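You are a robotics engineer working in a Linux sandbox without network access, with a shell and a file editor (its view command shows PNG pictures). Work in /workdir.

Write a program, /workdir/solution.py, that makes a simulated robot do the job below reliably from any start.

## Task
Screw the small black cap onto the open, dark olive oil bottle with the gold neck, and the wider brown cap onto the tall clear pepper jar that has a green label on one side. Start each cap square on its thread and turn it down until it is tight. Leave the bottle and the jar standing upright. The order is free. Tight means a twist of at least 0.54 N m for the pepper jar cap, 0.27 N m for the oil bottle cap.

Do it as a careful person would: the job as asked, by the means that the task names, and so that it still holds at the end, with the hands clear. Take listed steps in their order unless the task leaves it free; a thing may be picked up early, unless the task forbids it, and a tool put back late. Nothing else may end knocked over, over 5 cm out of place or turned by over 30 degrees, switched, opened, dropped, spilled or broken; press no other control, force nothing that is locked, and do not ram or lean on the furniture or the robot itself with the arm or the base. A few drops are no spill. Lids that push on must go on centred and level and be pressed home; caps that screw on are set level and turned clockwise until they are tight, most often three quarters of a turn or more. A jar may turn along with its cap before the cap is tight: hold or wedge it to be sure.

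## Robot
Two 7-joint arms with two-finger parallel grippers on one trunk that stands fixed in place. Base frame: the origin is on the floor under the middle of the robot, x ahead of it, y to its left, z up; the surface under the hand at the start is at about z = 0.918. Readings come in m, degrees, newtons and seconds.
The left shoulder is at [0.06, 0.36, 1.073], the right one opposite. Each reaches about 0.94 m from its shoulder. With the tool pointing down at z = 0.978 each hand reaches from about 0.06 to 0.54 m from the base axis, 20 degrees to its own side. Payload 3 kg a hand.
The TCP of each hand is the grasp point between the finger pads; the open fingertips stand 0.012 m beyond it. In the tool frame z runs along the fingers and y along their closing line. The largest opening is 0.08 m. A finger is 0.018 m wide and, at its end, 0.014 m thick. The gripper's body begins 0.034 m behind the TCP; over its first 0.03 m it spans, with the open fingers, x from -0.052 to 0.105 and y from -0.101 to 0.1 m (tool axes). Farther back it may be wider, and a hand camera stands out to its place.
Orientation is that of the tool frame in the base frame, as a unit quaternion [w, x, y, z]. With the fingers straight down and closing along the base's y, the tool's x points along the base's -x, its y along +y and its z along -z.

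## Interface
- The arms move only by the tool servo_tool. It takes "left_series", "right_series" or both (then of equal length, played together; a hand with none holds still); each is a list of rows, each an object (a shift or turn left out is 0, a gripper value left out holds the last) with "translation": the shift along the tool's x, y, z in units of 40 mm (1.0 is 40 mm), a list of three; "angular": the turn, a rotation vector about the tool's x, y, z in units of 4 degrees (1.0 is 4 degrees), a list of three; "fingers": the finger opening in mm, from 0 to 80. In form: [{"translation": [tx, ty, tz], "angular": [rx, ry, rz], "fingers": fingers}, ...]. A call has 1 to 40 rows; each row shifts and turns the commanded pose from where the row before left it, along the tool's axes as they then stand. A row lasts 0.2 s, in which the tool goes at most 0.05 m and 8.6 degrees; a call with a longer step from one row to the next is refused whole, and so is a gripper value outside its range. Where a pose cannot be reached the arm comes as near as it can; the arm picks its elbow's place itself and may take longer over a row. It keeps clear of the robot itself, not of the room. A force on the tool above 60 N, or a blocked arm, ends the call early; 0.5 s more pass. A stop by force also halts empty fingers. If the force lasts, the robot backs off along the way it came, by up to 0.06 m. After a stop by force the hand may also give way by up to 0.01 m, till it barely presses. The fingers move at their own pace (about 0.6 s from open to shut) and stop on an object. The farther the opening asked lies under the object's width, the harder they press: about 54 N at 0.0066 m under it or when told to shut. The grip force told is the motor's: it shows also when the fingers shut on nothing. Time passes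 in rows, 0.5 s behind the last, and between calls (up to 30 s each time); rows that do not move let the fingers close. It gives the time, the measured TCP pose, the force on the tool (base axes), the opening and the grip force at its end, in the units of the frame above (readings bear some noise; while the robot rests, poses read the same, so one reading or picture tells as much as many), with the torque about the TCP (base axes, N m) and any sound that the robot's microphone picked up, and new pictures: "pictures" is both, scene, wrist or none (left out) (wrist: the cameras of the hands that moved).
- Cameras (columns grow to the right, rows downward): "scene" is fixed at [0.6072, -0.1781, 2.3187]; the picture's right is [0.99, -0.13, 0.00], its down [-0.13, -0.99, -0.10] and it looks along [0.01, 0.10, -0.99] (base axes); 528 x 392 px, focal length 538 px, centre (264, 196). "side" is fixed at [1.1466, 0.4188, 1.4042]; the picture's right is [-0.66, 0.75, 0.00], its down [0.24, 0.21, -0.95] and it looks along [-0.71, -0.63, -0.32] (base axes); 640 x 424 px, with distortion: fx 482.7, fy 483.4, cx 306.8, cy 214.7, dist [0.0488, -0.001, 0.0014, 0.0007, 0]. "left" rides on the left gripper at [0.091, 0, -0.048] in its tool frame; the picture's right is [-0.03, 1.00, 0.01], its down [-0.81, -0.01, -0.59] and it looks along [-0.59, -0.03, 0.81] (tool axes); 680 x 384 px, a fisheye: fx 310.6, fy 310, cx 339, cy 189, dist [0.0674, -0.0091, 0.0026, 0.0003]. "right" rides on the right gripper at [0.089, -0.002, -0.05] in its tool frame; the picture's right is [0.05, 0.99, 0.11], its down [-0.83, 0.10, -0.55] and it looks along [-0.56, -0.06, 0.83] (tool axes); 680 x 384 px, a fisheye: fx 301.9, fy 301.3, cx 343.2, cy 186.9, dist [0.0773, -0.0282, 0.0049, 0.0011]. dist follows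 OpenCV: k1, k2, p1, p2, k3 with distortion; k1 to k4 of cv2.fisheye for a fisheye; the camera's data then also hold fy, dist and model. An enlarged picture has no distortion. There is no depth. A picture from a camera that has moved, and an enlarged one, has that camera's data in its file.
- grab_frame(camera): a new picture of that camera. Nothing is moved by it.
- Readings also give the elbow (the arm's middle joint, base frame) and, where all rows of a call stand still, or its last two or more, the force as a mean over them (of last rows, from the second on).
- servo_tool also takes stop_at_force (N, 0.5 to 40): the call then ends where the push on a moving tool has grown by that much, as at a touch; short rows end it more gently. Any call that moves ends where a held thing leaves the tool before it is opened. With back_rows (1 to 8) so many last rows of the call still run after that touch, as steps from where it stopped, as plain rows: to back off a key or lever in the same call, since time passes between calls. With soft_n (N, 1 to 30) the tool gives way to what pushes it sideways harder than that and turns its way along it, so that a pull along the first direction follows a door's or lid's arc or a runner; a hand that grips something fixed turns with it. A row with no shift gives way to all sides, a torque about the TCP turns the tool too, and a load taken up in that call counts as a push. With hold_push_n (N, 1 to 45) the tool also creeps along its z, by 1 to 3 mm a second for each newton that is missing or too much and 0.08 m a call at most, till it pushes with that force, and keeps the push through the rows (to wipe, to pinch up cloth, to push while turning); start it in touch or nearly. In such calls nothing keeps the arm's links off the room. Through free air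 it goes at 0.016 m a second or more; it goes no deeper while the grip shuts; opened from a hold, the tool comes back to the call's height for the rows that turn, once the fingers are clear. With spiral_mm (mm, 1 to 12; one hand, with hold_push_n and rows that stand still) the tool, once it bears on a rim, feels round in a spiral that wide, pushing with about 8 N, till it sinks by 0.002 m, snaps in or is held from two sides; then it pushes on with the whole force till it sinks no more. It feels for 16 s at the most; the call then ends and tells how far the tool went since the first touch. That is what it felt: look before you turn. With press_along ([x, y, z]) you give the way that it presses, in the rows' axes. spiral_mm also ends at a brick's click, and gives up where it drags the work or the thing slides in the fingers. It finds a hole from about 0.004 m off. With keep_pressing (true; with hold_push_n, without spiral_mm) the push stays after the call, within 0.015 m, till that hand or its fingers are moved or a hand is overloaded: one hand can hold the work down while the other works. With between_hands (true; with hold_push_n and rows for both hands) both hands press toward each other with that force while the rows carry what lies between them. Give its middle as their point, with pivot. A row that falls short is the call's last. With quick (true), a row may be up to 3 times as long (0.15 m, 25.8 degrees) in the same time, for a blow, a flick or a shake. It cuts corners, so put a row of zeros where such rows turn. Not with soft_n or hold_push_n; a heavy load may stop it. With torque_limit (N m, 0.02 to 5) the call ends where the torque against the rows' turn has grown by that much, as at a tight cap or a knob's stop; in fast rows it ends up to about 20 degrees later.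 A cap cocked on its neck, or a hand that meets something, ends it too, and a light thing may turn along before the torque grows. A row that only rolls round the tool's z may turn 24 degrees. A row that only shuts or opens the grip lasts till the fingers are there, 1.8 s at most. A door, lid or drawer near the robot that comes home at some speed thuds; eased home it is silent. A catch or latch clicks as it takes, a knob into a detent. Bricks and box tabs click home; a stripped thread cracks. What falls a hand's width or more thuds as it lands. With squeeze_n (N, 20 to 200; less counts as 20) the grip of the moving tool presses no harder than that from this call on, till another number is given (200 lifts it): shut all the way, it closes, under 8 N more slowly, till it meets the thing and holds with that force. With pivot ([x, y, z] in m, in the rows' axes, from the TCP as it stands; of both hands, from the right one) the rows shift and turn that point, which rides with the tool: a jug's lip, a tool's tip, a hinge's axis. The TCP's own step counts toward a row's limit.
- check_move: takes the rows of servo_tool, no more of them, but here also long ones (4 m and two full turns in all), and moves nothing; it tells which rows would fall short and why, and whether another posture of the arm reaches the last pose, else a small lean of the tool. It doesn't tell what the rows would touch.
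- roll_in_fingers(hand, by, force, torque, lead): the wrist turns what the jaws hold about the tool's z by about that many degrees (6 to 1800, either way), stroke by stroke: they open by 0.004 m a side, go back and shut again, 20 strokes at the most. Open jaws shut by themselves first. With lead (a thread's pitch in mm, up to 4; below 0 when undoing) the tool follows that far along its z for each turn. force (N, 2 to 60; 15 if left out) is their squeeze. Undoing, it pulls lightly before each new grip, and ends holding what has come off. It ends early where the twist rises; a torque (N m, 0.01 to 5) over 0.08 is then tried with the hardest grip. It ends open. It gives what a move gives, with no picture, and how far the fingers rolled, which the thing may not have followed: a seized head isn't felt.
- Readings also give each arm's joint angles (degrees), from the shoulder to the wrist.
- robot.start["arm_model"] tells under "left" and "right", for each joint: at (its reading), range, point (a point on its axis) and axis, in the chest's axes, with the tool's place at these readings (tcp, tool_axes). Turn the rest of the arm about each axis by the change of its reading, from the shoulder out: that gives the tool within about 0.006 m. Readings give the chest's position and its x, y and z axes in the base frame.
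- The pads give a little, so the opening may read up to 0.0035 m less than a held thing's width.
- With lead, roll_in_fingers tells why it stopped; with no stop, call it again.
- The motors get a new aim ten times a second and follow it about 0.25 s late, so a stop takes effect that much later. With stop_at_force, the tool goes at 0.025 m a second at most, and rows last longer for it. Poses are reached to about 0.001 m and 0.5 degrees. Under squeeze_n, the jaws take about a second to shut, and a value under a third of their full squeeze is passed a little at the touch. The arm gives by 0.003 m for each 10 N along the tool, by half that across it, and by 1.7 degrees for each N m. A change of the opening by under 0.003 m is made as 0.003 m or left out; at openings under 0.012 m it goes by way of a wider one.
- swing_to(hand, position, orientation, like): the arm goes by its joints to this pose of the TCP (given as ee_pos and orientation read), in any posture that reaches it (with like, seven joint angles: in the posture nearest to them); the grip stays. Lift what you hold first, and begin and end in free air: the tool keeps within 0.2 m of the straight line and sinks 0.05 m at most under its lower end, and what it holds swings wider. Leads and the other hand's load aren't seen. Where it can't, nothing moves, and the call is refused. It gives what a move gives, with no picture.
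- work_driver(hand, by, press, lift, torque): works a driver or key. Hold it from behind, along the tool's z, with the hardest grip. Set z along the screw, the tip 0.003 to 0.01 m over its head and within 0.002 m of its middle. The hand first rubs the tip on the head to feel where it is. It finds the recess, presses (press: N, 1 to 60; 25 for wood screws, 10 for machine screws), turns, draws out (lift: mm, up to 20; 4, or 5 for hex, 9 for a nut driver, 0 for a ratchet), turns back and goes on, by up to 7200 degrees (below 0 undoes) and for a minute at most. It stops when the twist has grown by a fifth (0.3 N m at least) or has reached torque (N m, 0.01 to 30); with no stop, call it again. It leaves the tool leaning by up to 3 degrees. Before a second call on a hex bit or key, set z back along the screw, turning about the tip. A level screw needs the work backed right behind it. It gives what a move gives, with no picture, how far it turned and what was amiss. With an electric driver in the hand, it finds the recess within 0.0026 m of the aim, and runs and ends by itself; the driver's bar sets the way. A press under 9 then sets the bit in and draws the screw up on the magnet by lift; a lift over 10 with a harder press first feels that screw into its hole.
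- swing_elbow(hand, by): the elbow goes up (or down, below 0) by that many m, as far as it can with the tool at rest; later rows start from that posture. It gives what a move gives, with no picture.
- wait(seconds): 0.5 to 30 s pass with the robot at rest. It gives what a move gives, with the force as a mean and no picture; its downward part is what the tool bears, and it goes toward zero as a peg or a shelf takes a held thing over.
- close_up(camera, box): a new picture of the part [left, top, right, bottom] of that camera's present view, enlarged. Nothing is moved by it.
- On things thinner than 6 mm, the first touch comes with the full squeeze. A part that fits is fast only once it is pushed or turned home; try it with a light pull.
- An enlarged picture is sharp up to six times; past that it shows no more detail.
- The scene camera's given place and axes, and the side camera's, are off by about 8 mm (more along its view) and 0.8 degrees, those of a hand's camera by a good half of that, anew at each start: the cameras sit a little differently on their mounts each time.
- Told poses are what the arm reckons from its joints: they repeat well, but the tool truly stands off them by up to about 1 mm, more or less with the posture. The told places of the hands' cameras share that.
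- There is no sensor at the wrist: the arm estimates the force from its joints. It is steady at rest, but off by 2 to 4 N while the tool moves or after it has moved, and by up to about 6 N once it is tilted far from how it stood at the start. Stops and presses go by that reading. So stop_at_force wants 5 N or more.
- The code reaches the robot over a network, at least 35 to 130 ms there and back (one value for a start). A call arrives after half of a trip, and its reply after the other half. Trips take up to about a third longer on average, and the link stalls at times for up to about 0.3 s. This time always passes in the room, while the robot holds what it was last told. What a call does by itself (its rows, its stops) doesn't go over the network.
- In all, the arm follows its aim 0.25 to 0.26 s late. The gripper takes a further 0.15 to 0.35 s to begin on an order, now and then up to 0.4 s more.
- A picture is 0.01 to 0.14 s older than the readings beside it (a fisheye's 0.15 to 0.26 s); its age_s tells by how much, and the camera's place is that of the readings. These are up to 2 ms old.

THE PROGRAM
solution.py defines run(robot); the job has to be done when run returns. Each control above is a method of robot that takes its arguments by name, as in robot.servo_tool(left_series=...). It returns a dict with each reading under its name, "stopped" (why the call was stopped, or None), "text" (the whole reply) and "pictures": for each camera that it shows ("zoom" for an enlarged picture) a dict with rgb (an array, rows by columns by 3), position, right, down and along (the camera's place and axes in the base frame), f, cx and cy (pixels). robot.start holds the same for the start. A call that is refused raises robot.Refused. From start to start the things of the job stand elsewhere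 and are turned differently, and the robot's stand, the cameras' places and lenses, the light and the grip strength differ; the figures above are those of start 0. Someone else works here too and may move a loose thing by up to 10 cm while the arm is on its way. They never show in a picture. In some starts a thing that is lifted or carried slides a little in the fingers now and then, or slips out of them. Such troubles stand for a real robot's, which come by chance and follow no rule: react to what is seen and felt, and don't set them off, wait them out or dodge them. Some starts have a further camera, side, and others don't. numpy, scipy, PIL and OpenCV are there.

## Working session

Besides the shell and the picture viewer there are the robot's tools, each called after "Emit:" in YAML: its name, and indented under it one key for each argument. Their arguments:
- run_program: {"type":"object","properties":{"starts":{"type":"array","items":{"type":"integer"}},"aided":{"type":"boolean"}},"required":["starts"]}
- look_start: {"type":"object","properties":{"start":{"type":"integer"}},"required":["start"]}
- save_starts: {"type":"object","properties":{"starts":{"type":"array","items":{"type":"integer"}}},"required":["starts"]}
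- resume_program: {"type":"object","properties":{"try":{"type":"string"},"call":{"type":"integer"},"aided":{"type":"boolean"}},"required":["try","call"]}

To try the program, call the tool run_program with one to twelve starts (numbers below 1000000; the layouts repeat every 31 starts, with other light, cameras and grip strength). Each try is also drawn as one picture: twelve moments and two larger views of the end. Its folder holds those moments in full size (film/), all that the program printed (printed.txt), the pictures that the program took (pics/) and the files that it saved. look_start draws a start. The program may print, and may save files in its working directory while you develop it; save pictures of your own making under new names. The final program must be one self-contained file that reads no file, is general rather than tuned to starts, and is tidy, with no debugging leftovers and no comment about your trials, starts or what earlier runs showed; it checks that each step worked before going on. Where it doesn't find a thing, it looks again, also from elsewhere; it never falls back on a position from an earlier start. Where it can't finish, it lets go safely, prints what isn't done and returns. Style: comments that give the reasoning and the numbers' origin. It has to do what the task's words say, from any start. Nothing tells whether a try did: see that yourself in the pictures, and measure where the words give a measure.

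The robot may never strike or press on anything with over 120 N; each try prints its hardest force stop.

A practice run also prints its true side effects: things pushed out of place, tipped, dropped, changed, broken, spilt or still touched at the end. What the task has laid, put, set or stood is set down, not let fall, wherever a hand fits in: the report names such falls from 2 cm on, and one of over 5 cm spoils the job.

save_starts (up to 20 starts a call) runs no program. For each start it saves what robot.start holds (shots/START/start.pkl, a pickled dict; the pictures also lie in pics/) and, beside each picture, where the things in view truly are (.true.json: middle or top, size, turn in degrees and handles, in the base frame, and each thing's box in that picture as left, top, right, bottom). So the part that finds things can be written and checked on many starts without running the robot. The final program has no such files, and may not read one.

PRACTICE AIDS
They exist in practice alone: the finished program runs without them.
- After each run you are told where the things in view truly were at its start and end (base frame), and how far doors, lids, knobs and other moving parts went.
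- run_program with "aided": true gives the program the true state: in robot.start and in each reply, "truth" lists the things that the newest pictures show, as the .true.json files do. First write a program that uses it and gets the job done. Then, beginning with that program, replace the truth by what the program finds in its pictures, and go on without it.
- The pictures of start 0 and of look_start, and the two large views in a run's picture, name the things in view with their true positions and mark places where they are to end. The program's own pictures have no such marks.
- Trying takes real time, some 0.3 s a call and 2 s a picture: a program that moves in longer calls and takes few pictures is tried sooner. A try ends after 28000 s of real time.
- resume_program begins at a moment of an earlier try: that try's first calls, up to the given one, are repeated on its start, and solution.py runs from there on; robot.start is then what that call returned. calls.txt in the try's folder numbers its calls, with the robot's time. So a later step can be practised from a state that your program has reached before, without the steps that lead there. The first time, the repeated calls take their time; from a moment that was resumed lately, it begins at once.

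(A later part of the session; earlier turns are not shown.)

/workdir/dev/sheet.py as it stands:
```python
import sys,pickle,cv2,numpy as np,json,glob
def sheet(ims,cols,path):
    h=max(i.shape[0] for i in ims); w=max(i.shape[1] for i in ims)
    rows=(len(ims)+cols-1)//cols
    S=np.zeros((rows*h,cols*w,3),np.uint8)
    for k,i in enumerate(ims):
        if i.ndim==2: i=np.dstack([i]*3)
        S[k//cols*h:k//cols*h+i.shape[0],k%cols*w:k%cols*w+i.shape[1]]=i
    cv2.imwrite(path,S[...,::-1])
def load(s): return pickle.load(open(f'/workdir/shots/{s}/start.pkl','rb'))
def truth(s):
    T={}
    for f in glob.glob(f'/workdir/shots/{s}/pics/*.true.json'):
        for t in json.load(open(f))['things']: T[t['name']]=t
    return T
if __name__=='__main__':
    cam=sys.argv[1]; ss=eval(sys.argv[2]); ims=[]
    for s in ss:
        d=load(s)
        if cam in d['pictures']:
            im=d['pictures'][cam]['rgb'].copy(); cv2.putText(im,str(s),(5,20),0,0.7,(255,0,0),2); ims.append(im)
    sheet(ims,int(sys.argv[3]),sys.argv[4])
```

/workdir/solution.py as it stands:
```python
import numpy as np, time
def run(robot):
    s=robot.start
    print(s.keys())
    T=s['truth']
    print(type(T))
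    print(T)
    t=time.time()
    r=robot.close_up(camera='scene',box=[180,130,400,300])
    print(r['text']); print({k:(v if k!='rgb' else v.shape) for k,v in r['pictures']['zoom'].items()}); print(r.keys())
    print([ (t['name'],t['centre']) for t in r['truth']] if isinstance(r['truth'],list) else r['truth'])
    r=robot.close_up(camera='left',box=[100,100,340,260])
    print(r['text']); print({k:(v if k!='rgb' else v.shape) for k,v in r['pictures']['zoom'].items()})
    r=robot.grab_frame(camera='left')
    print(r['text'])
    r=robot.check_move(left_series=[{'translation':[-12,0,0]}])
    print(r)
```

View /workdir/out/a.png

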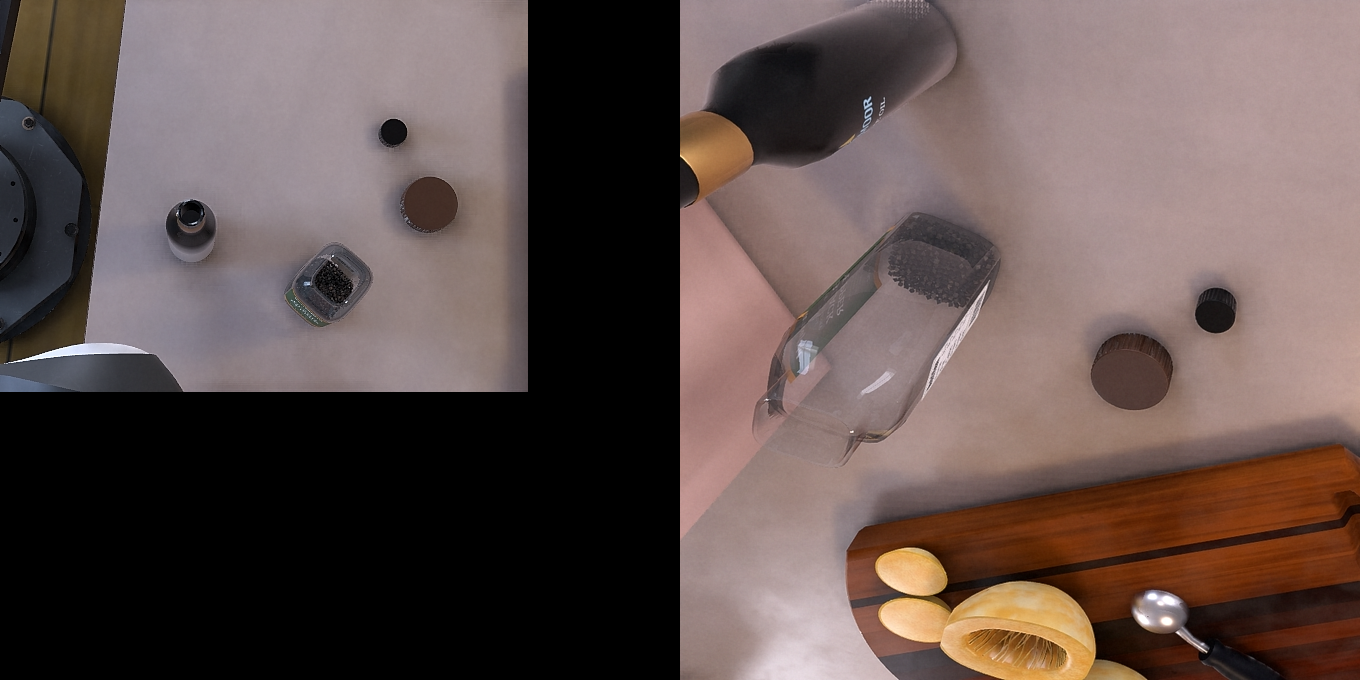

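```bash
cd /workdir; cat > dev/base.py <<'E'
import numpy as np, cv2, pickle, time
from scipy.spatial.transform import Rotation as Rot
def unit(v):
    v=np.asarray(v,float); return v/np.linalg.norm(v,axis=-1,keepdims=True)
def quat(q): return Rot.from_quat([q[1],q[2],q[3],q[0]]).as_matrix()
def toquat(R):
    q=Rot.from_matrix(R).as_quat(); return [float(q[3]),float(q[0]),float(q[1]),float(q[2])]
def Rz(a): return Rot.from_euler('z',a,degrees=True).as_matrix()
def Ry(a): return Rot.from_euler('y',a,degrees=True).as_matrix()
def Rx(a): return Rot.from_euler('x',a,degrees=True).as_matrix()
DOWN=np.diag([-1.,1,-1])
def toolR(yaw,pitch=90,flip=False):
    R=Rz(yaw)@Ry(pitch-90)@DOWN
    return R@Rz(180) if flip else R
class Cam:
    def __init__(s,p):
        s.rgb=p.get('rgb'); s.pos=np.array(p['position'],float)
        s.R=np.array([p['right'],p['down'],p['along']],float).T
        s.f=np.array([p['f'],p.get('fy',p['f'])]); s.c=np.array([p['cx'],p['cy']]); s.model=p.get('model'); s.dist=np.array(p.get('dist',[0]*5),float)
    def project(s,P):
        c=(np.asarray(P,float)-s.pos)@s.R
        if s.model=='fisheye':
            r=np.hypot(c[...,0],c[...,1])+1e-12; t=np.arctan2(r,c[...,2]); k=s.dist
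            td=t*(1+t**2*(k[0]+t**2*(k[1]+t**2*(k[2]+t**2*k[3]))))
            n=c[...,:2]*(td/r)[...,None]
        else:
            n=c[...,:2]/c[...,2:]
            if s.model:
                k1,k2,p1,p2,k3=s.dist; x,y=n[...,0],n[...,1]; r2=x*x+y*y; g=1+r2*(k1+r2*(k2+r2*k3))
                n=np.stack([x*g+2*p1*x*y+p2*(r2+2*x*x),y*g+p1*(r2+2*y*y)+2*p2*x*y],-1)
        return n*s.f+s.c
    def ray(s,uv):
        uv=np.asarray(uv,float); K=np.array([[s.f[0],0,s.c[0]],[0,s.f[1],s.c[1]],[0,0,1]])
        q=uv.reshape(-1,1,2)
        n=cv2.fisheye.undistortPoints(q,K,s.dist) if s.model=='fisheye' else cv2.undistortPoints(q,K,s.dist)
        n=n.reshape(uv.shape)
        return unit(np.concatenate([n,np.ones_like(n[...,:1])],-1)@s.R.T)
    def hit(s,uv,z):
        d=s.ray(uv); return s.pos+d*((z-s.pos[2])/d[...,2:])
class Bot:
    def __init__(s,robot): s.r=robot; s.s=dict(robot.start); s.n=0
    def take(s,r):
        s.s.update(r); return r
    def pose(s,h): return np.array(s.s[h+'_ee_pos']),quat(s.s[h+'_orientation'])
    def rows(s,h,p,R=None,step=0.03,ang=6,fingers=None):
        p0,R0=s.pose(h); p=np.array(p,float); R=R0 if R is None else R
        rv=Rot.from_matrix(R0.T@R).as_rotvec(degrees=True)
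        n=int(max(1,np.ceil(np.linalg.norm(p-p0)/step),np.ceil(np.linalg.norm(rv)/ang))); n=min(n,40)
        out=[]
        for i in range(n):
            Ri=R0@Rot.from_rotvec(rv*i/n,degrees=True).as_matrix()
            row={'translation':(Ri.T@(p-p0)/n/0.04).tolist(),'angular':(rv/n/4).tolist()}
            if fingers is not None: row['fingers']=fingers
            out.append(row)
        return out
    def servo(s,h,rows,**k): return s.take(s.r.servo_tool(**{h+'_series':rows},**k))
    def move(s,h,p,R=None,step=0.03,ang=6,fingers=None,**k):
        return s.servo(h,s.rows(h,p,R,step,ang,fingers),**k)
    def grip(s,h,mm,**k): return s.servo(h,[{'fingers':mm}],**k)
    def show(s,h,tag=''):
        p,R=s.pose(h)
        print(tag,h,p,'z',R[:,2].round(3),'F',s.s[h+'_ft_force'],'T',s.s[h+'_torque'],'gap',s.s[h+'_finger_gap'],s.s[h+'_gripper_force'],'q',s.s[h+'_joint angles'],s.s['stopped'],[l for l in s.s['text'].split('\n') if not l.startswith(('left_','right_','t:','chest'))])
    def zoom(s,cam,P,half):
        c=Cam(s.r.grab_frame(camera=cam)['pictures'][cam]); u,v=c.project(P); H,W=c.rgb.shape[:2]
        r=s.r.close_up(camera=cam,box=[int(max(0,u-half)),int(max(0,v-half)),int(min(W,u+half)),int(min(H,v+half))])
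        if 'truth' in r: s.s['truth']=r['truth']
        return Cam(r['pictures']['zoom'])
E
cat > dev/e1.py <<'E'
def run(robot):
    b=Bot(robot)
    side=Cam(robot.start['pictures']['side']); print(side.pos)
    b.zoom('side',[0.452,-0.061,1.029],75)
    b.zoom('side',[0.603,-0.095,1.006],75)
    p=np.array([0.5,0.15,1.15])
    d=side.pos-p; a=np.degrees(np.arctan2(d[1],d[0])); print(a)
    b.move('left',p,toolR(a-90)); b.show('left')
    b.zoom('side',p+[0,0,0.1],130)
    b.move('left',p,toolR(a-180)); b.show('left')
    b.zoom('side',p+[0,0,0.1],130)
E
cat dev/base.py dev/e1.py > solution.py
```

```text
(no output)
```

Emit:
run_program:
  starts: [2]
  aided: true

```text
start 2: the program ran to its end; ended at 7 s after 10 calls; force stops 0; side effects: none; picture: runs/004_start2/film.png
truly, at the start (base frame, m): olive oil bottle middle [0.452, -0.061, 1.029], turned 130.0 degrees; pepper jar middle [0.603, -0.095, 1.006], turned -32.0 degrees; vinegar bottle cap middle [0.588, -0.303, 1.168], turned -156.0 degrees; paper bag middle [0.599, -0.296, 1.04]; vinegar bottle middle [0.588, -0.302, 1.042], turned -156.0 degrees; paper towel roll middle [0.491, -0.62, 1.085], turned -160.0 degrees
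truly, at the end (base frame, m): olive oil bottle middle [0.452, -0.061, 1.029], turned 130.0 degrees; pepper jar middle [0.603, -0.095, 1.006], turned -32.0 degrees; vinegar bottle cap middle [0.588, -0.303, 1.168], turned -156.0 degrees; oil bottle cap middle [0.659, 0.097, 0.917], turned -49.0 degrees; salt jar clasp middle [0.728, 0.291, 0.993], turned to 0.0 degrees (shut 0.0, open 100.0); pepper jar cap middle [0.71, 0.021, 0.92], turned -62.0 degrees; salt jar lid middle [0.759, 0.321, 0.988], turned to -0.0 degrees (shut 0.0, open 125.0); paper bag middle [0.599, -0.296, 1.04]; vinegar bottle middle [0.588, -0.302, 1.042], turned -156.0 degrees; salt jar middle [0.759, 0.321, 0.944], turned -46.0 degrees; paper towel roll middle [0.491, -0.62, 1.085], turned -160.0 degrees
truly, parts that move: salt jar clasp turns from 0 (shut) to 100 (open) degrees: 0 at the start, 0 to 0 on the way, 0 at the end; salt jar lid turns from 0 (shut) to 125 (open) degrees: -0 at the start, -0 to -0 on the way, -0 at the end
[0.729  0.6016 1.4689]
63.11107575871647
 left [0.4995 0.1498 1.1506] z [ 0.001 -0.002 -1.   ] F [0.6, 0.9, -2.1] T [-0.28, 0.04, 0.16] gap 0.0799 0.0 q [14.6, -13.4, 9.9, 121.5, 2.5, 71.6, -3.3] None ["left joints allow a turn about the tool's z of: [210.0, -120.0]"]
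 left [0.5004 0.1501 1.1505] z [-0.002 -0.001 -1.   ] F [-2.5, 0.3, -2.3] T [-0.18, -0.22, -0.02] gap 0.0799 0.0 q [22.9, -13.0, 2.3, 121.2, 0.7, 71.8, -92.0] None ["left joints allow a turn about the tool's z of: [120.0, -210.0]"]
```

```bash
cd /workdir; cat > dev/zs.py <<'E'
import sys; sys.path.insert(0,'/workdir/dev')
from sheet import *
run=sorted(glob.glob(f'/workdir/runs/{sys.argv[1]}*'))[-1]
fs=sorted(glob.glob(run+'/pics/'+(sys.argv[2] if len(sys.argv)>2 else '*zoom')+'.png'))
if len(sys.argv)>5: fs=eval('fs['+sys.argv[5]+']')
sc=float(sys.argv[4]) if len(sys.argv)>4 else 1
ims=[]
for f in fs:
    im=cv2.resize(cv2.imread(f)[...,::-1],None,fx=sc,fy=sc,interpolation=cv2.INTER_AREA); cv2.putText(im,f.split('/')[-1][:-4],(3,14),0,0.5,(255,0,0),1); ims.append(im)
sheet(ims,int(sys.argv[3]) if len(sys.argv)>3 else 2,'/workdir/out/a.png')
E
python dev/zs.py 004; cat runs/004*/pics/*zoom.json
```

```text
{"position": [0.729, 0.6016, 1.4689], "right": [-0.9336, 0.3582, 0.0], "down": [0.15, 0.391, -0.9081], "along": [-0.3253, -0.8478, -0.4188], "f": 1305.9, "cx": 289.3, "cy": 57.8, "age_s": 0.034}{"position": [0.729, 0.6016, 1.4689], "right": [-0.9336, 0.3582, 0.0], "down": [0.15, 0.391, -0.9081], "along": [-0.3253, -0.8478, -0.4188], "f": 1306.6, "cx": 528.7, "cy": 9.8, "age_s": 0.03}{"position": [0.729, 0.6016, 1.4689], "right": [-0.9336, 0.3582, 0.0], "down": [0.15, 0.391, -0.9081], "along": [-0.3253, -0.8478, -0.4188], "f": 753.1, "cx": 250.9, "cy": 228.2, "age_s": 0.025}{"position": [0.729, 0.6016, 1.4689], "right": [-0.9336, 0.3582, 0.0], "down": [0.15, 0.391, -0.9081], "along": [-0.3253, -0.8478, -0.4188], "f": 753.1, "cx": 250.9, "cy": 228.2, "age_s": 0.026}
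```

View /workdir/out/a.png

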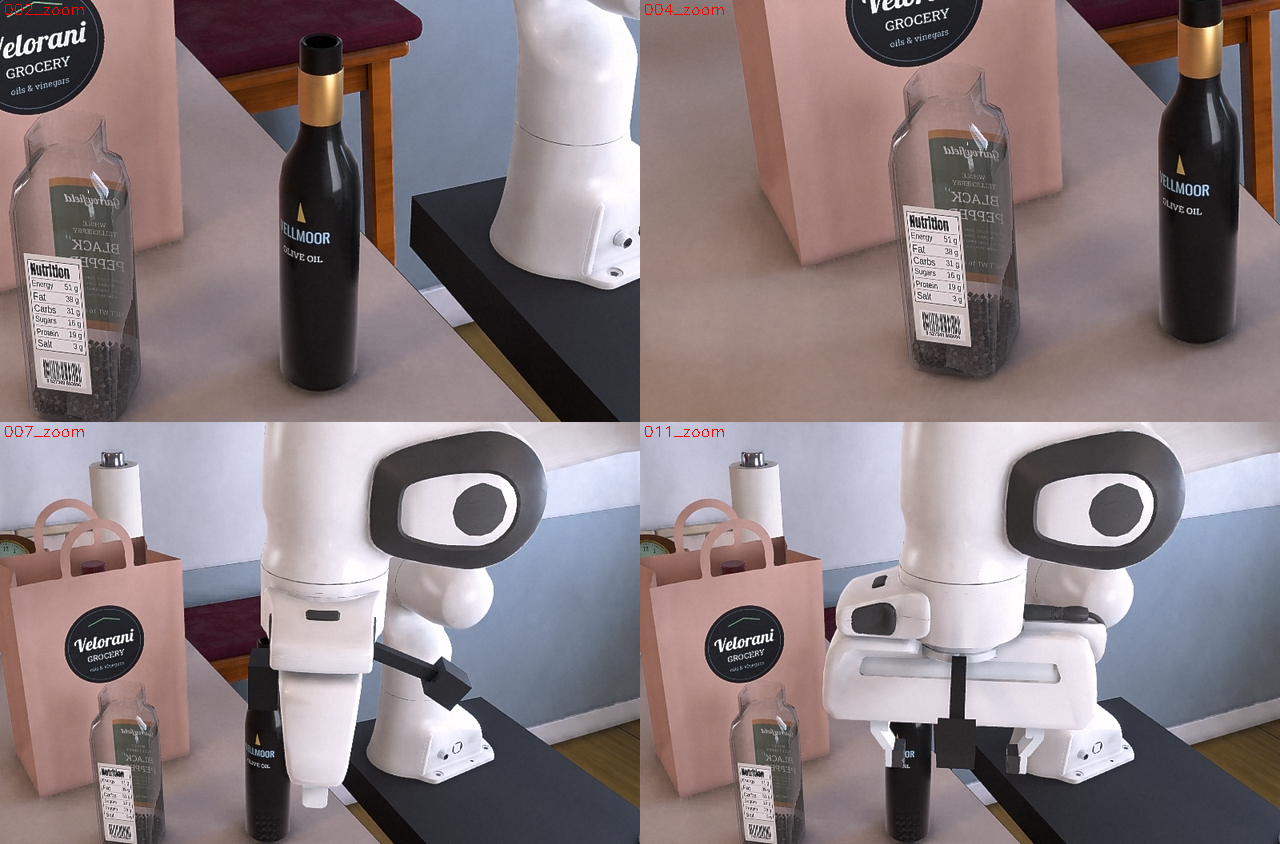

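```bash
cd /workdir; cat > dev/e2.py <<'E'
def tr(b):
    for t in b.s['truth']:
        if t['name'] in('olive oil bottle','pepper jar','oil bottle cap','pepper jar cap'): print('     ',t['name'],t['centre'],t.get('yaw'),t.get('tilt'),t.get('foot_top_z'))
def brief(b,h,tag):
    p,R=b.pose(h); print(tag,p,'yaw %.0f'%np.degrees(np.arctan2(-R[1,0],-R[0,0])),'F',b.s[h+'_ft_force'],'T',b.s[h+'_torque'],b.s[h+'_finger_gap'],b.s[h+'_gripper_force'],b.s['stopped'],[l for l in b.s['text'].split('\n') if not l.startswith(('left_','right_','t:','chest','left joints','right joints'))])
def run(robot):
    b=Bot(robot); h='left'; Z=0.908
    b.move(h,[0.659,0.097,1.25],toolR(-60))
    b.move(h,[0.659,0.097,Z+0.08],fingers=55); b.zoom(h,[0.659,0.097,Z+.01],120)
    b.move(h,[0.659,0.097,Z+0.016],step=0.015); brief(b,h,'down')
    b.grip(h,0); brief(b,h,'grip')
    b.move(h,[0.659,0.097,1.22]);brief(b,h,'up')
    b.move(h,[0.452,-0.061,1.22],toolR(60))
    b.move(h,[0.452,-0.061,1.151+0.016+0.015],toolR(60),step=0.015);brief(b,h,'over')
    b.move(h,[0.452,-0.061,1.151+0.016+0.004],toolR(60),step=0.015);brief(b,h,'over')
    b.zoom(h,[0.452,-0.061,1.151],120); tr(b)
    b.servo(h,[{}]*5,hold_push_n=10,spiral_mm=4); brief(b,h,'seat')
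    b.zoom('side',[0.452,-0.061,1.151],35); tr(b)
    for i in range(8):
        b.servo(h,[{'angular':[0,0,2.5]}]*3,hold_push_n=10,torque_limit=0.4,pictures='wrist'); brief(b,h,'turn'); tr(b)
        if b.s['stopped']: break
    b.zoom('side',[0.452,-0.061,1.151],35); tr(b)
E
cat dev/base.py dev/e2.py > solution.py
```

```text
(no output)
```

Emit:
run_program:
  starts: [2]
  aided: true

```text
start 2: the program ran to its end; ended at 47 s after 25 calls; force stops 0; side effects: oil bottle/cap is still touched; picture: runs/005_start2/film.png
truly, at the start (base frame, m): olive oil bottle middle [0.452, -0.061, 1.029], turned 130.0 degrees; pepper jar middle [0.603, -0.095, 1.006], turned -32.0 degrees; vinegar bottle cap middle [0.588, -0.303, 1.168], turned -156.0 degrees; paper bag middle [0.599, -0.296, 1.04]; vinegar bottle middle [0.588, -0.302, 1.042], turned -156.0 degrees; paper towel roll middle [0.491, -0.62, 1.085], turned -160.0 degrees
truly, at the end (base frame, m): olive oil bottle middle [0.449, -0.063, 1.029], turned 101.0 degrees; pepper jar middle [0.603, -0.095, 1.006], turned -32.0 degrees; oil bottle cap middle [0.45, -0.064, 1.145], turned 177.0 degrees; vinegar bottle cap middle [0.588, -0.303, 1.168], turned -156.0 degrees; paper bag middle [0.599, -0.296, 1.04]; vinegar bottle middle [0.588, -0.302, 1.042], turned -156.0 degrees; pepper jar cap middle [0.71, 0.021, 0.92], turned -62.0 degrees; paper towel roll middle [0.491, -0.62, 1.085], turned -160.0 degrees
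truly, parts that move: salt jar clasp turns from 0 (shut) to 100 (open) degrees: 0 at the start, 0 to 0 on the way, 0 at the end; salt jar lid turns from 0 (shut) to 125 (open) degrees: -0 at the start, -0 to -0 on the way, -0 at the end
      pepper jar cap [0.71, 0.021, 0.92] -62.0 0 [0.908, 0.932]
turn [ 0.4511 -0.0627  1.1535] yaw -30 F [1.5, 1.1, 10.3] T [-0.01, -0.12, -0.01] 0.03 41.9 None []
      olive oil bottle [0.453, -0.065, 1.03] 121.0 1 [0.908, 1.152]
      pepper jar [0.603, -0.095, 1.006] -32.0 0 [0.908, 1.105]
      oil bottle cap [0.451, -0.063, 1.147] -35.0 1 [1.137, 1.157]
      pepper jar cap [0.71, 0.021, 0.92] -62.0 0 [0.908, 0.932]
turn [ 0.4513 -0.0635  1.1533] yaw -60 F [1.4, 1.9, 8.9] T [-0.04, -0.24, -0.04] 0.03 42.1 None []
      olive oil bottle [0.451, -0.066, 1.029] 114.0 1 [0.907, 1.151]
      pepper jar [0.603, -0.095, 1.006] -32.0 0 [0.908, 1.105]
      oil bottle cap [0.451, -0.064, 1.147] -65.0 1 [1.137, 1.157]
      pepper jar cap [0.71, 0.021, 0.92] -62.0 0 [0.908, 0.932]
turn [ 0.4513 -0.0631  1.153 ] yaw -90 F [-0.2, 0.7, 9.5] T [-0.35, -0.47, 0.05] 0.03 41.9 None []
      olive oil bottle [0.45, -0.065, 1.029] 110.0 1 [0.907, 1.151]
      pepper jar [0.603, -0.095, 1.006] -32.0 0 [0.908, 1.105]
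      oil bottle cap [0.451, -0.064, 1.146] -95.0 1 [1.137, 1.156]
      pepper jar cap [0.71, 0.021, 0.92] -62.0 0 [0.908, 0.932]
turn [ 0.4513 -0.0635  1.1526] yaw -120 F [0.3, 0.1, 9.4] T [-0.36, -0.55, 0.15] 0.03 42.2 None []
      olive oil bottle [0.449, -0.065, 1.029] 108.0 1 [0.908, 1.151]
      pepper jar [0.603, -0.095, 1.006] -32.0 0 [0.908, 1.105]
      oil bottle cap [0.451, -0.064, 1.146] -124.0 1 [1.136, 1.156]
      pepper jar cap [0.71, 0.021, 0.92] -62.0 0 [0.908, 0.932]
turn [ 0.4508 -0.0636  1.1522] yaw -150 F [-0.7, 0.5, 7.3] T [-0.79, -0.38, -0.01] 0.03 42.0 None []
      olive oil bottle [0.449, -0.064, 1.029] 104.0 1 [0.907, 1.151]
      pepper jar [0.603, -0.095, 1.006] -32.0 0 [0.908, 1.105]
      oil bottle cap [0.45, -0.064, 1.146] -154.0 1 [1.136, 1.156]
      pepper jar cap [0.71, 0.021, 0.92] -62.0 0 [0.908, 0.932]
turn [ 0.4501 -0.0637  1.1521] yaw 180 F [-1.5, 1.7, 10.6] T [-0.83, 0.13, -0.02] 0.03 42.0 None []
      olive oil bottle [0.449, -0.063, 1.029] 101.0 1 [0.907, 1.151]
      pepper jar [0.603, -0.095, 1.006] -32.0 0 [0.908, 1.105]
      oil bottle cap [0.45, -0.064, 1.145] 177.0 1 [1.136, 1.155]
      pepper jar cap [0.71, 0.021, 0.92] -62.0 0 [0.908, 0.932]
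      olive oil bottle [0.449, -0.063, 1.029] 101.0 1 [0.907, 1.151]
      pepper jar [0.603, -0.095, 1.006] -32.0 0 [0.908, 1.105]
      oil bottle cap [0.45, -0.064, 1.145] 177.0 1 [1.136, 1.155]
      pepper jar cap [0.71, 0.021, 0.92] -62.0 0 [0.908, 0.932]
```

```bash
cd /workdir; grep -v "pepper jar" runs/005*/printed.txt | head -32; python dev/zs.py 005 '*zoom' 4 0.6
```

```text
down [0.659  0.0977 0.9234] yaw -60 F [-2.2, 0.9, -2.3] T [-0.2, -0.2, -0.05] 0.0551 0.0 None []
grip [0.659  0.0977 0.9235] yaw -60 F [-2.1, 0.8, -2.3] T [-0.21, -0.19, -0.06] 0.0304 41.8 None []
up [0.6584 0.0959 1.2189] yaw -60 F [0.3, 1.5, -2.0] T [-0.38, -0.01, 0.07] 0.0304 42.2 None []
over [ 0.4522 -0.0604  1.1823] yaw 60 F [-0.6, 2.4, -1.5] T [-0.48, -0.09, 0.03] 0.03 42.0 None []
over [ 0.4519 -0.0615  1.1707] yaw 60 F [-2.0, 1.0, -1.9] T [-0.31, -0.1, -0.01] 0.03 42.1 None []
      olive oil bottle [0.452, -0.061, 1.029] 130.0 0 [0.908, 1.151]
      oil bottle cap [0.452, -0.061, 1.164] 53.0 0 [1.155, 1.174]
seat [ 0.4509 -0.062   1.1545] yaw 60 F [0.2, 0.5, 4.9] T [-0.16, 0.14, 0.02] 0.03 41.9 None ['the left tool went since the first touch: [-0.0007, -0.0008, 0.0006]']
      olive oil bottle [0.454, -0.062, 1.03] 131.0 1 [0.907, 1.152]
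      oil bottle cap [0.451, -0.062, 1.148] 54.0 2 [1.138, 1.158]
turn [ 0.4509 -0.0625  1.1541] yaw 30 F [-0.5, 2.2, 8.8] T [0.09, 0.09, -0.03] 0.03 42.0 None []
      olive oil bottle [0.454, -0.062, 1.03] 131.0 1 [0.907, 1.152]
      oil bottle cap [0.451, -0.062, 1.148] 24.0 2 [1.138, 1.158]
turn [ 0.4516 -0.0626  1.1538] yaw -0 F [0.8, 2.5, 8.4] T [-0.08, -0.22, -0.03] 0.03 42.8 None []
      olive oil bottle [0.454, -0.064, 1.03] 125.0 1 [0.907, 1.152]
      oil bottle cap [0.452, -0.063, 1.147] -5.0 1 [1.137, 1.157]
turn [ 0.4511 -0.0627  1.1535] yaw -30 F [1.5, 1.1, 10.3] T [-0.01, -0.12, -0.01] 0.03 41.9 None []
      olive oil bottle [0.453, -0.065, 1.03] 121.0 1 [0.908, 1.152]
      oil bottle cap [0.451, -0.063, 1.147] -35.0 1 [1.137, 1.157]
turn [ 0.4513 -0.0635  1.1533] yaw -60 F [1.4, 1.9, 8.9] T [-0.04, -0.24, -0.04] 0.03 42.1 None []
      olive oil bottle [0.451, -0.066, 1.029] 114.0 1 [0.907, 1.151]
      oil bottle cap [0.451, -0.064, 1.147] -65.0 1 [1.137, 1.157]
turn [ 0.4513 -0.0631  1.153 ] yaw -90 F [-0.2, 0.7, 9.5] T [-0.35, -0.47, 0.05] 0.03 41.9 None []
      olive oil bottle [0.45, -0.065, 1.029] 110.0 1 [0.907, 1.151]
      oil bottle cap [0.451, -0.064, 1.146] -95.0 1 [1.137, 1.156]
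turn [ 0.4513 -0.0635  1.1526] yaw -120 F [0.3, 0.1, 9.4] T [-0.36, -0.55, 0.15] 0.03 42.2 None []
      olive oil bottle [0.449, -0.065, 1.029] 108.0 1 [0.908, 1.151]
      oil bottle cap [0.451, -0.064, 1.146] -124.0 1 [1.136, 1.156]
turn [ 0.4508 -0.0636  1.1522] yaw -150 F [-0.7, 0.5, 7.3] T [-0.79, -0.38, -0.01] 0.03 42.0 None []
      olive oil bottle [0.449, -0.064, 1.029] 104.0 1 [0.907, 1.151]
      oil bottle cap [0.45, -0.064, 1.146] -154.0 1 [1.136, 1.156]
turn [ 0.4501 -0.0637  1.1521] yaw 180 F [-1.5, 1.7, 10.6] T [-0.83, 0.13, -0.02] 0.03 42.0 None []
```

View /workdir/out/a.png

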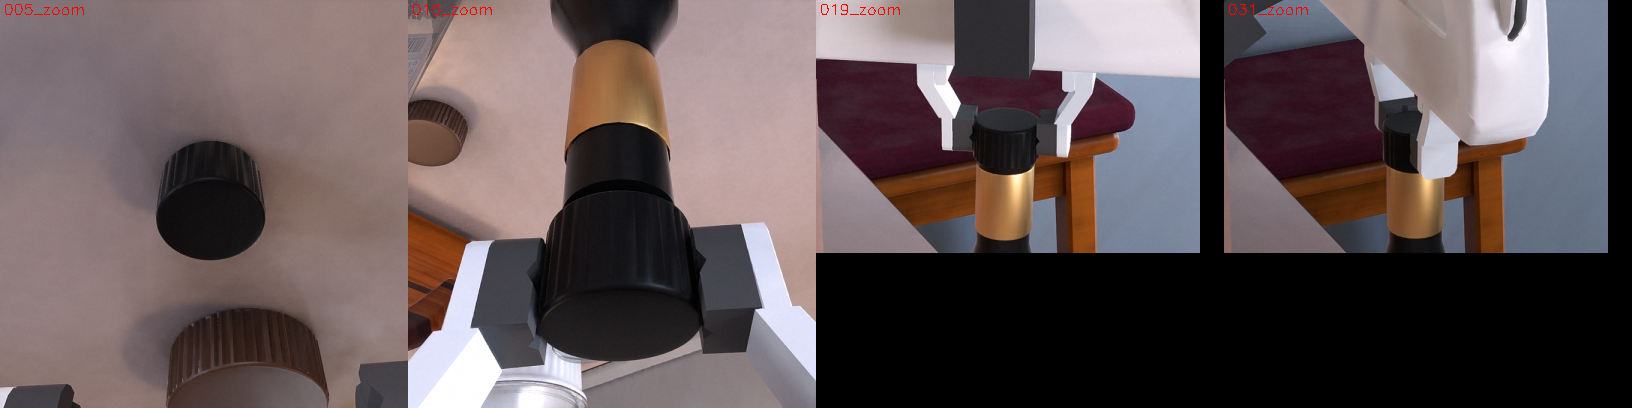

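```bash
cd /workdir; cat >> dev/base.py <<'E'
def tr(b,names=('olive oil bottle','oil bottle cap')):
    print('     ',[(t['centre'],t.get('yaw'),t.get('tilt')) for t in b.s['truth'] if t['name'] in names])
def brief(b,h,tag):
    p,R=b.pose(h); print(tag,p,'yaw %.0f'%np.degrees(np.arctan2(-R[1,0],-R[0,0])),'F',b.s[h+'_ft_force'],'T',b.s[h+'_torque'],b.s[h+'_finger_gap'],b.s[h+'_gripper_force'],b.s['stopped'],[l for l in b.s['text'].split('\n') if not l.startswith(('left_','right_','t:','chest','left joints','right joints'))])
E
cat > dev/e3.py <<'E'
def run(robot):
    b=Bot(robot); h='left'; Z=0.908
    b.grip(h,45,pictures='wrist'); brief(b,h,'open'); tr(b)
    p,R=b.pose(h)
    b.servo(h,[{'angular':[0,0,-5]}]*12,pictures='wrist'); brief(b,h,'back'); tr(b)
    b.grip(h,0,pictures='wrist'); brief(b,h,'shut'); tr(b)
    for i in range(10):
        b.servo(h,[{'angular':[0,0,1]}]*6,hold_push_n=10 if i<3 else 25 if i<6 else 42,torque_limit=0.5,pictures='wrist'); brief(b,h,'turn'); tr(b)
        if b.s['stopped']: break
    b.zoom('side',[0.452,-0.061,1.151],35); tr(b)
E
cat dev/base.py dev/e3.py > solution.py
```

```text
(no output)
```

Emit:
resume_program:
  try: "005_start2"
  call: 23
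  aided: true

```text
start 2: the program ran to its end; ended at 73 s after 15 calls; force stops 0; side effects: oil bottle/cap is still touched; picture: runs/006_start2/film.png
truly, at the start (base frame, m): olive oil bottle middle [0.452, -0.061, 1.029], turned 130.0 degrees; pepper jar middle [0.603, -0.095, 1.006], turned -32.0 degrees; vinegar bottle cap middle [0.588, -0.303, 1.168], turned -156.0 degrees; paper bag middle [0.599, -0.296, 1.04]; vinegar bottle middle [0.588, -0.302, 1.042], turned -156.0 degrees; paper towel roll middle [0.491, -0.62, 1.085], turned -160.0 degrees
truly, at the end (base frame, m): olive oil bottle middle [0.452, -0.064, 1.029], turned -66.0 degrees; pepper jar middle [0.603, -0.095, 1.006], turned -32.0 degrees; oil bottle cap middle [0.452, -0.064, 1.145], turned -53.0 degrees; vinegar bottle cap middle [0.588, -0.303, 1.168], turned -156.0 degrees; paper bag middle [0.599, -0.296, 1.04]; vinegar bottle middle [0.588, -0.302, 1.042], turned -156.0 degrees; pepper jar cap middle [0.71, 0.021, 0.92], turned -62.0 degrees; paper towel roll middle [0.491, -0.62, 1.085], turned -160.0 degrees
truly, parts that move: salt jar clasp turns from 0 (shut) to 100 (open) degrees: 0 at the start, 0 to 0 on the way, 0 at the end; salt jar lid turns from 0 (shut) to 125 (open) degrees: -0 at the start, -0 to -0 on the way, -0 at the end
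open [ 0.4502 -0.0638  1.1519] yaw -180 F [-0.6, 1.5, -2.3] T [-0.31, 0.09, 0.01] 0.0449 0.0 None []
      [([0.448, -0.062, 1.029], 102.0, 0), ([0.447, -0.061, 1.145], 178.0, 0)]
back [ 0.4508 -0.0628  1.1451] yaw 60 F [-0.2, 0.9, -3.4] T [-0.25, 0.08, 0.06] 0.0449 0.1 None []
      [([0.448, -0.062, 1.029], 102.0, 0), ([0.448, -0.062, 1.145], 178.0, 0)]
shut [ 0.4507 -0.0627  1.145 ] yaw 60 F [-0.4, 0.9, -3.1] T [-0.19, 0.06, 0.03] 0.031 42.0 None []
      [([0.449, -0.063, 1.029], 102.0, 0), ([0.45, -0.063, 1.145], 178.0, 1)]
turn [ 0.4504 -0.0627  1.1446] yaw 36 F [-2.2, 1.4, 11.1] T [-0.35, 0.07, -0.14] 0.031 42.2 None []
      [([0.449, -0.063, 1.029], 102.0, 0), ([0.45, -0.063, 1.145], 154.0, 0)]
turn [ 0.4519 -0.0625  1.144 ] yaw 12 F [1.5, 1.5, 10.4] T [-0.39, -0.12, 0.07] 0.031 42.1 None []
      [([0.451, -0.063, 1.029], 94.0, 0), ([0.451, -0.063, 1.145], 130.0, 0)]
turn [ 0.451  -0.0634  1.1439] yaw -12 F [-1.9, 0.0, 8.7] T [-0.44, -0.25, 0.02] 0.031 42.4 None []
      [([0.45, -0.063, 1.029], 77.0, 0), ([0.45, -0.063, 1.145], 106.0, 0)]
turn [ 0.451  -0.0642  1.1437] yaw -36 F [-0.5, -1.7, 24.2] T [-0.17, 0.16, 0.13] 0.031 41.7 None []
      [([0.45, -0.064, 1.029], 63.0, 0), ([0.45, -0.064, 1.145], 83.0, 0)]
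turn [ 0.4515 -0.064   1.1436] yaw -60 F [0.1, 2.2, 26.8] T [-0.32, 0.08, 0.31] 0.031 41.8 None []
      [([0.451, -0.064, 1.029], 44.0, 0), ([0.451, -0.064, 1.145], 59.0, 0)]
turn [ 0.4513 -0.0637  1.1435] yaw -84 F [0.0, 0.9, 25.3] T [-0.04, 0.03, 0.19] 0.031 42.0 None []
      [([0.451, -0.063, 1.029], 21.0, 0), ([0.451, -0.063, 1.145], 35.0, 0)]
turn [ 0.4508 -0.0648  1.142 ] yaw -108 F [-2.6, 1.0, 42.1] T [-0.18, 0.27, 0.29] 0.031 42.2 None []
      [([0.451, -0.064, 1.029], 0.0, 0), ([0.451, -0.064, 1.145], 14.0, 0)]
turn [ 0.4508 -0.0648  1.1411] yaw -132 F [-2.4, 4.7, 43.4] T [-0.44, 0.12, 0.2] 0.031 42.0 None []
      [([0.451, -0.064, 1.029], -22.0, 0), ([0.451, -0.064, 1.145], -9.0, 0)]
turn [ 0.4513 -0.0643  1.14  ] yaw -156 F [-4.8, 4.5, 42.9] T [-0.35, -0.15, 0.35] 0.0307 41.7 None []
      [([0.451, -0.064, 1.029], -44.0, 0), ([0.451, -0.064, 1.145], -31.0, 0)]
turn [ 0.4514 -0.0643  1.1392] yaw -180 F [-0.8, 1.2, 40.4] T [-0.23, 0.15, 0.39] 0.0304 41.6 None []
      [([0.452, -0.064, 1.029], -66.0, 0), ([0.452, -0.064, 1.145], -53.0, 0)]
      [([0.452, -0.064, 1.029], -66.0, 0), ([0.452, -0.064, 1.145], -53.0, 0)]
```

```bash
cd /workdir; cat > dev/kin.py <<'E'
UPPER, ELBOW, FORE, WRIST, TOOL = 0.316, 0.0825, 0.384, 0.088, 0.2071
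LO=np.array([-164,-99,-164,6,-164,-33,-209.]); HI=np.array([164,99,164,174,164,179,119.])
SH=np.array([0.06,-0.36,1.073])
def dot(a,b): return (a*b).sum(-1)
def ik(hand,p,R,q7):
    """all postures for pose, for each q7 (deg) -> (n,7) degrees"""
    m=np.array([1,-1 if hand=='left' else 1,1.])
    x,z=R[:,0]*m,R[:,2]*m; y=np.cross(z,x); p=np.asarray(p)*m-SH
    t=np.radians(np.asarray(q7,float))[:,None]
    x6=x*np.cos(t)-y*np.sin(t); a6=np.cross(z,x6)
    W=p-TOOL*z+WRIST*x6; L=np.linalg.norm(W,axis=1)
    l1,l2=np.hypot(UPPER,ELBOW),np.hypot(FORE,ELBOW); b1,b2=np.arctan2(ELBOW,UPPER),np.arctan2(ELBOW,FORE)
    out=[]
    with np.errstate(invalid='ignore'):
        q4=np.pi-np.arccos((l1*l1+l2*l2-L*L)/(2*l1*l2))+b1+b2
        g=np.arccos((l2*l2+L*L-l1*l1)/(2*l2*L))+b2
        u,v=-dot(W,x6),W@z
        for s in(1,-1):
            ph=np.arctan2(u,v)+s*np.arccos(L*np.cos(g)/np.hypot(u,v))
            a5=z*np.cos(ph)[:,None]-x6*np.sin(ph)[:,None]
            a4=unit(np.cross(W,a5))
            q5=np.arctan2(dot(np.cross(a4,a6),a5),dot(a4,a6))
            a3=a5*np.cos(q4)[:,None]-np.cross(a4,a5)*np.sin(q4)[:,None]
            for k in(1,-1):
                q2=k*np.arccos(a3[:,2]); q1=np.arctan2(k*a3[:,1],k*a3[:,0])
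                a2=np.stack([-np.sin(q1),np.cos(q1),0*q1],1)
                q3=np.arctan2(dot(np.cross(a2,a4),a3),dot(a2,a4))
                out.append(np.degrees(np.stack([q1,q2,q3,q4,q5,(ph+np.pi/2)%(2*np.pi)-np.pi/2,t[:,0]],1)))
    q=np.concatenate(out)
    return q[((q>LO)&(q<HI)).all(1)]
def turn(a,v,t):
    c,s=np.cos(t)[...,None],np.sin(t)[...,None]
    return v*c+np.cross(a,v)*s+a*dot(a,v)[...,None]*(1-c)
def fk(hand,q):
    q=np.radians(np.asarray(q,float)); m=np.array([1,-1 if hand=='left' else 1,1.])
    o=np.zeros(q.shape[:-1]+(3,)); a1=o+[0,0,1]
    a2=turn(a1,o+[0,1,0],q[...,0]); a3=turn(a2,a1,q[...,1]); a4=turn(a3,a2,q[...,2]); a5=turn(a4,a3,q[...,3]); a6=turn(a5,a4,q[...,4]); z=turn(a6,a5,q[...,5])
    E=SH+UPPER*a3+ELBOW*np.cross(a4,a3); W=E-ELBOW*np.cross(a4,a5)+FORE*a5
    x6=np.cross(a6,z); p=W-WRIST*x6+TOOL*z; x=turn(z,x6,q[...,6])
    x,z=x*m,z*m
    return p*m,np.stack([x,np.cross(z,x),z],-1),E*m,W*m
E
cat > dev/t1.py <<'E'
exec(open('/workdir/dev/base.py').read()); exec(open('/workdir/dev/kin.py').read())
import json
np.set_printoptions(precision=4,suppress=True)
print(fk('left',[15.74, -8.69, 7.12, 94.45, 1.08, 94.27, 22.84]))
print(fk('right',[10.5, -23.09, 7.78, 102.15, 3.14, 100.7, 18.25]))
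print(fk('left',[22.9, -13.0, 2.3, 121.2, 0.7, 71.8, -92.0]))
q=[15.74, -8.69, 7.12, 94.45, 1.08, 94.27, 22.84]
p,R,_,_=fk('left',q); print(ik('left',p,R,[22.84]))
c=Cam(json.load(open('/workdir/runs/004_start2/pics/002_zoom.json')))
for h in [0,.14,.15,.16,.17,.18,.19,.2,.22,.23,.243]: print(h,c.project([0.452,-0.061,.908+h]))
for pitch in (0,15,30):
  for flip in (0,1):
    q=ik('left',[0.452,-0.061,1.05],toolR(-50,pitch,flip),np.arange(-205,119,10)); 
    _,_,E,W=fk('left',q); print(pitch,flip,len(q),W[:,2].max(initial=0)); 
E
python dev/t1.py
```

```text
(array([0.5167, 0.1592, 1.3007]), array([[-1.    ,  0.0003, -0.0016],
       [ 0.0003,  1.    ,  0.0006],
       [ 0.0016,  0.0006, -1.    ]]), array([0.0892, 0.3412, 1.3977]), array([0.4359, 0.1933, 1.508 ]))
(array([ 0.436 , -0.2126,  1.3412]), array([[-1.    ,  0.    ,  0.0003],
       [ 0.    ,  1.    ,  0.0009],
       [-0.0003,  0.0009, -1.    ]]), array([ 0.01  , -0.3579,  1.3957]), array([ 0.3524, -0.2404,  1.5482]))
(array([0.5005, 0.1502, 1.1507]), array([[ 0.4528,  0.8916, -0.0012],
       [ 0.8916, -0.4528, -0.0023],
       [-0.0026, -0.0001, -1.    ]]), array([0.0672, 0.3534, 1.3994]), array([0.4209, 0.1878, 1.3578]))
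[[15.74 -8.69  7.12 94.45  1.08 94.27 22.84]]
0 [320.6144 365.1826]
0.14 [322.8314 186.4651]
0.15 [323.0019 172.7263]
0.16 [323.1741 158.8471]
0.17 [323.348  144.8254]
0.18 [323.5237 130.6589]
0.19 [323.7013 116.3455]
0.2 [323.8807 101.8827]
0.22 [324.2452  72.4998]
0.23 [324.4304  57.5748]
0.243 [324.674   37.9343]
0 0 0 0.0
0 1 0 0.0
15 0 24 1.1637065420072474
15 1 24 1.1637065420072472
30 0 35 1.2226199299154827
30 1 41 1.2226199299154827
```

```bash
cd /workdir; cat > dev/t1.py <<'E'
exec(open('/workdir/dev/base.py').read()); exec(open('/workdir/dev/kin.py').read())
np.set_printoptions(precision=2,suppress=True,linewidth=200)
for yaw in (20,50,70):
 for pitch in (10,25):
  for flip in (0,):
    q=ik('right',[0.452,-0.064,1.048],toolR(yaw,pitch,flip),np.arange(-205,119,5)); 
    if not len(q): continue
    _,_,E,W=fk('right',q); m=np.minimum(q-LO,HI-q).min(1)
    for i in np.argsort(-m-50*(E[:,2]>1.2))[:2]: print(yaw,pitch,flip,q[i].round(),E[i],W[i])
E
python dev/t1.py
```

```text
20 10 0 [   7.  -20.   35.  154. -149.   37. -190.] [ 0.01 -0.32  1.39] [ 0.28 -0.14  1.17]
20 10 0 [  -2.  -23.   46.  154. -150.   35. -185.] [-0.01 -0.3   1.39] [ 0.28 -0.14  1.17]
20 25 0 [-33. -64.  85. 148. 140.  18. -75.] [-0.13 -0.14  1.22] [ 0.24 -0.05  1.11]
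20 25 0 [-33. -61.  85. 147. 142.  16. -80.] [-0.12 -0.14  1.23] [ 0.24 -0.05  1.12]
50 10 0 [ -12.  -26.   48.  158.  154.   49. -145.] [-0.01 -0.28  1.38] [ 0.29 -0.18  1.15]
50 10 0 [  -3.  -22.   39.  157.  154.   46. -150.] [ 0.   -0.31  1.39] [ 0.3  -0.18  1.16]
50 25 0 [  10.  -19.   28.  150.  140.   25. -140.] [ 0.02 -0.33  1.4 ] [ 0.31 -0.15  1.2 ]
50 25 0 [ -73.   68.   96.  150. -139.   26.   75.] [ 0.22 -0.61  1.2 ] [ 0.39 -0.27  1.11]
70 10 0 [ -75.   51.  105.  147.  124.   14. -180.] [ 0.2  -0.56  1.29] [ 0.39 -0.24  1.17]
70 10 0 [ 105.  -51.  -75.  147.  124.   14. -180.] [ 0.2  -0.56  1.29] [ 0.39 -0.24  1.17]
70 25 0 [ -69.   60.   86.  143. -119.   -2.   45.] [ 0.23 -0.59  1.23] [ 0.44 -0.29  1.08]
70 25 0 [ 111.  -60.  -94.  143. -119.   -2.   45.] [ 0.23 -0.59  1.23] [ 0.44 -0.29  1.08]
```

```bash
cd /workdir; cat >> dev/kin.py <<'E'
def swing(b,h,p,R,near=None):
    q=ik(h,p,R,np.arange(-205,119,2.)); near=b.s[h+'_joint angles'] if near is None else near
    q=q[np.argmin(np.abs(q-near).sum(1))]; t=b.s['t']
    b.take(b.r.swing_to(hand=h,position=list(map(float,p)),orientation=toquat(R),like=q.tolist()))
    print('swing want',q.round(),'got',b.s[h+'_joint angles'],b.s['t']-t,b.s['stopped'])
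E
cat > dev/e4.py <<'E'
def run(robot):
    b=Bot(robot); h='left'; g='right'; Z=0.908
    b.grip(h,45,pictures='wrist'); brief(b,h,'open'); tr(b)
    b.servo(h,[{}]); brief(b,h,'zero')
    b.servo(h,[{'translation':[0,0,-1]}]*2); brief(b,h,'up80')
    b.servo(h,[{'angular':[0,0,-5]}]*12,pictures='wrist'); brief(b,h,'back'); tr(b)
    P=np.array([t for t in b.s['truth'] if t['name']=='olive oil bottle'][0]['centre']); P[2]=Z+0.14
    R=toolR(45,15); near=[0,-22,38,155,152,40,-150]
    b.move(g,[0.36,-0.2,1.33],toolR(45))
    swing(b,g,[0.4,-0.12,1.15],R,near)
    swing(b,g,P-0.06*R[:,2],R,near)
    b.zoom(g,P,120)
    b.move(g,P-0.003*R[:,2],R,step=0.015); b.show(g)
    b.grip(g,0,pictures='both'); b.show(g); tr(b)
    b.move(h,[P[0],P[1],1.148],toolR(60),step=0.02); brief(b,h,'down')
    for dz in (0.02,0.03,0.04,0.05,0.06,0.07):
        print(dz,robot.check_move(right_series=[{'translation':(R.T@[0,0,dz]/0.04).tolist()}]+[{}]*8,left_series=[{}]+[{'angular':[0,0,7]}]*8)['text'])
    b.grip(h,0,pictures='wrist'); brief(b,h,'shut'); tr(b)
    for i in range(12):
        b.servo(h,[{'angular':[0,0,1]}]*2,pictures='wrist'); brief(b,h,'turn'); print('        holder T',b.s[g+'_torque'],end=''); tr(b)
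        if b.s['stopped']: break
    b.zoom('side',[0.452,-0.061,1.151],105); tr(b)
E
cat dev/base.py dev/kin.py dev/e4.py > solution.py; tail -3 runs/006*/calls.txt
```

```text
36 73.0 s servo_tool
37 73.2 s grab_frame
38 73.3 s close_up
```

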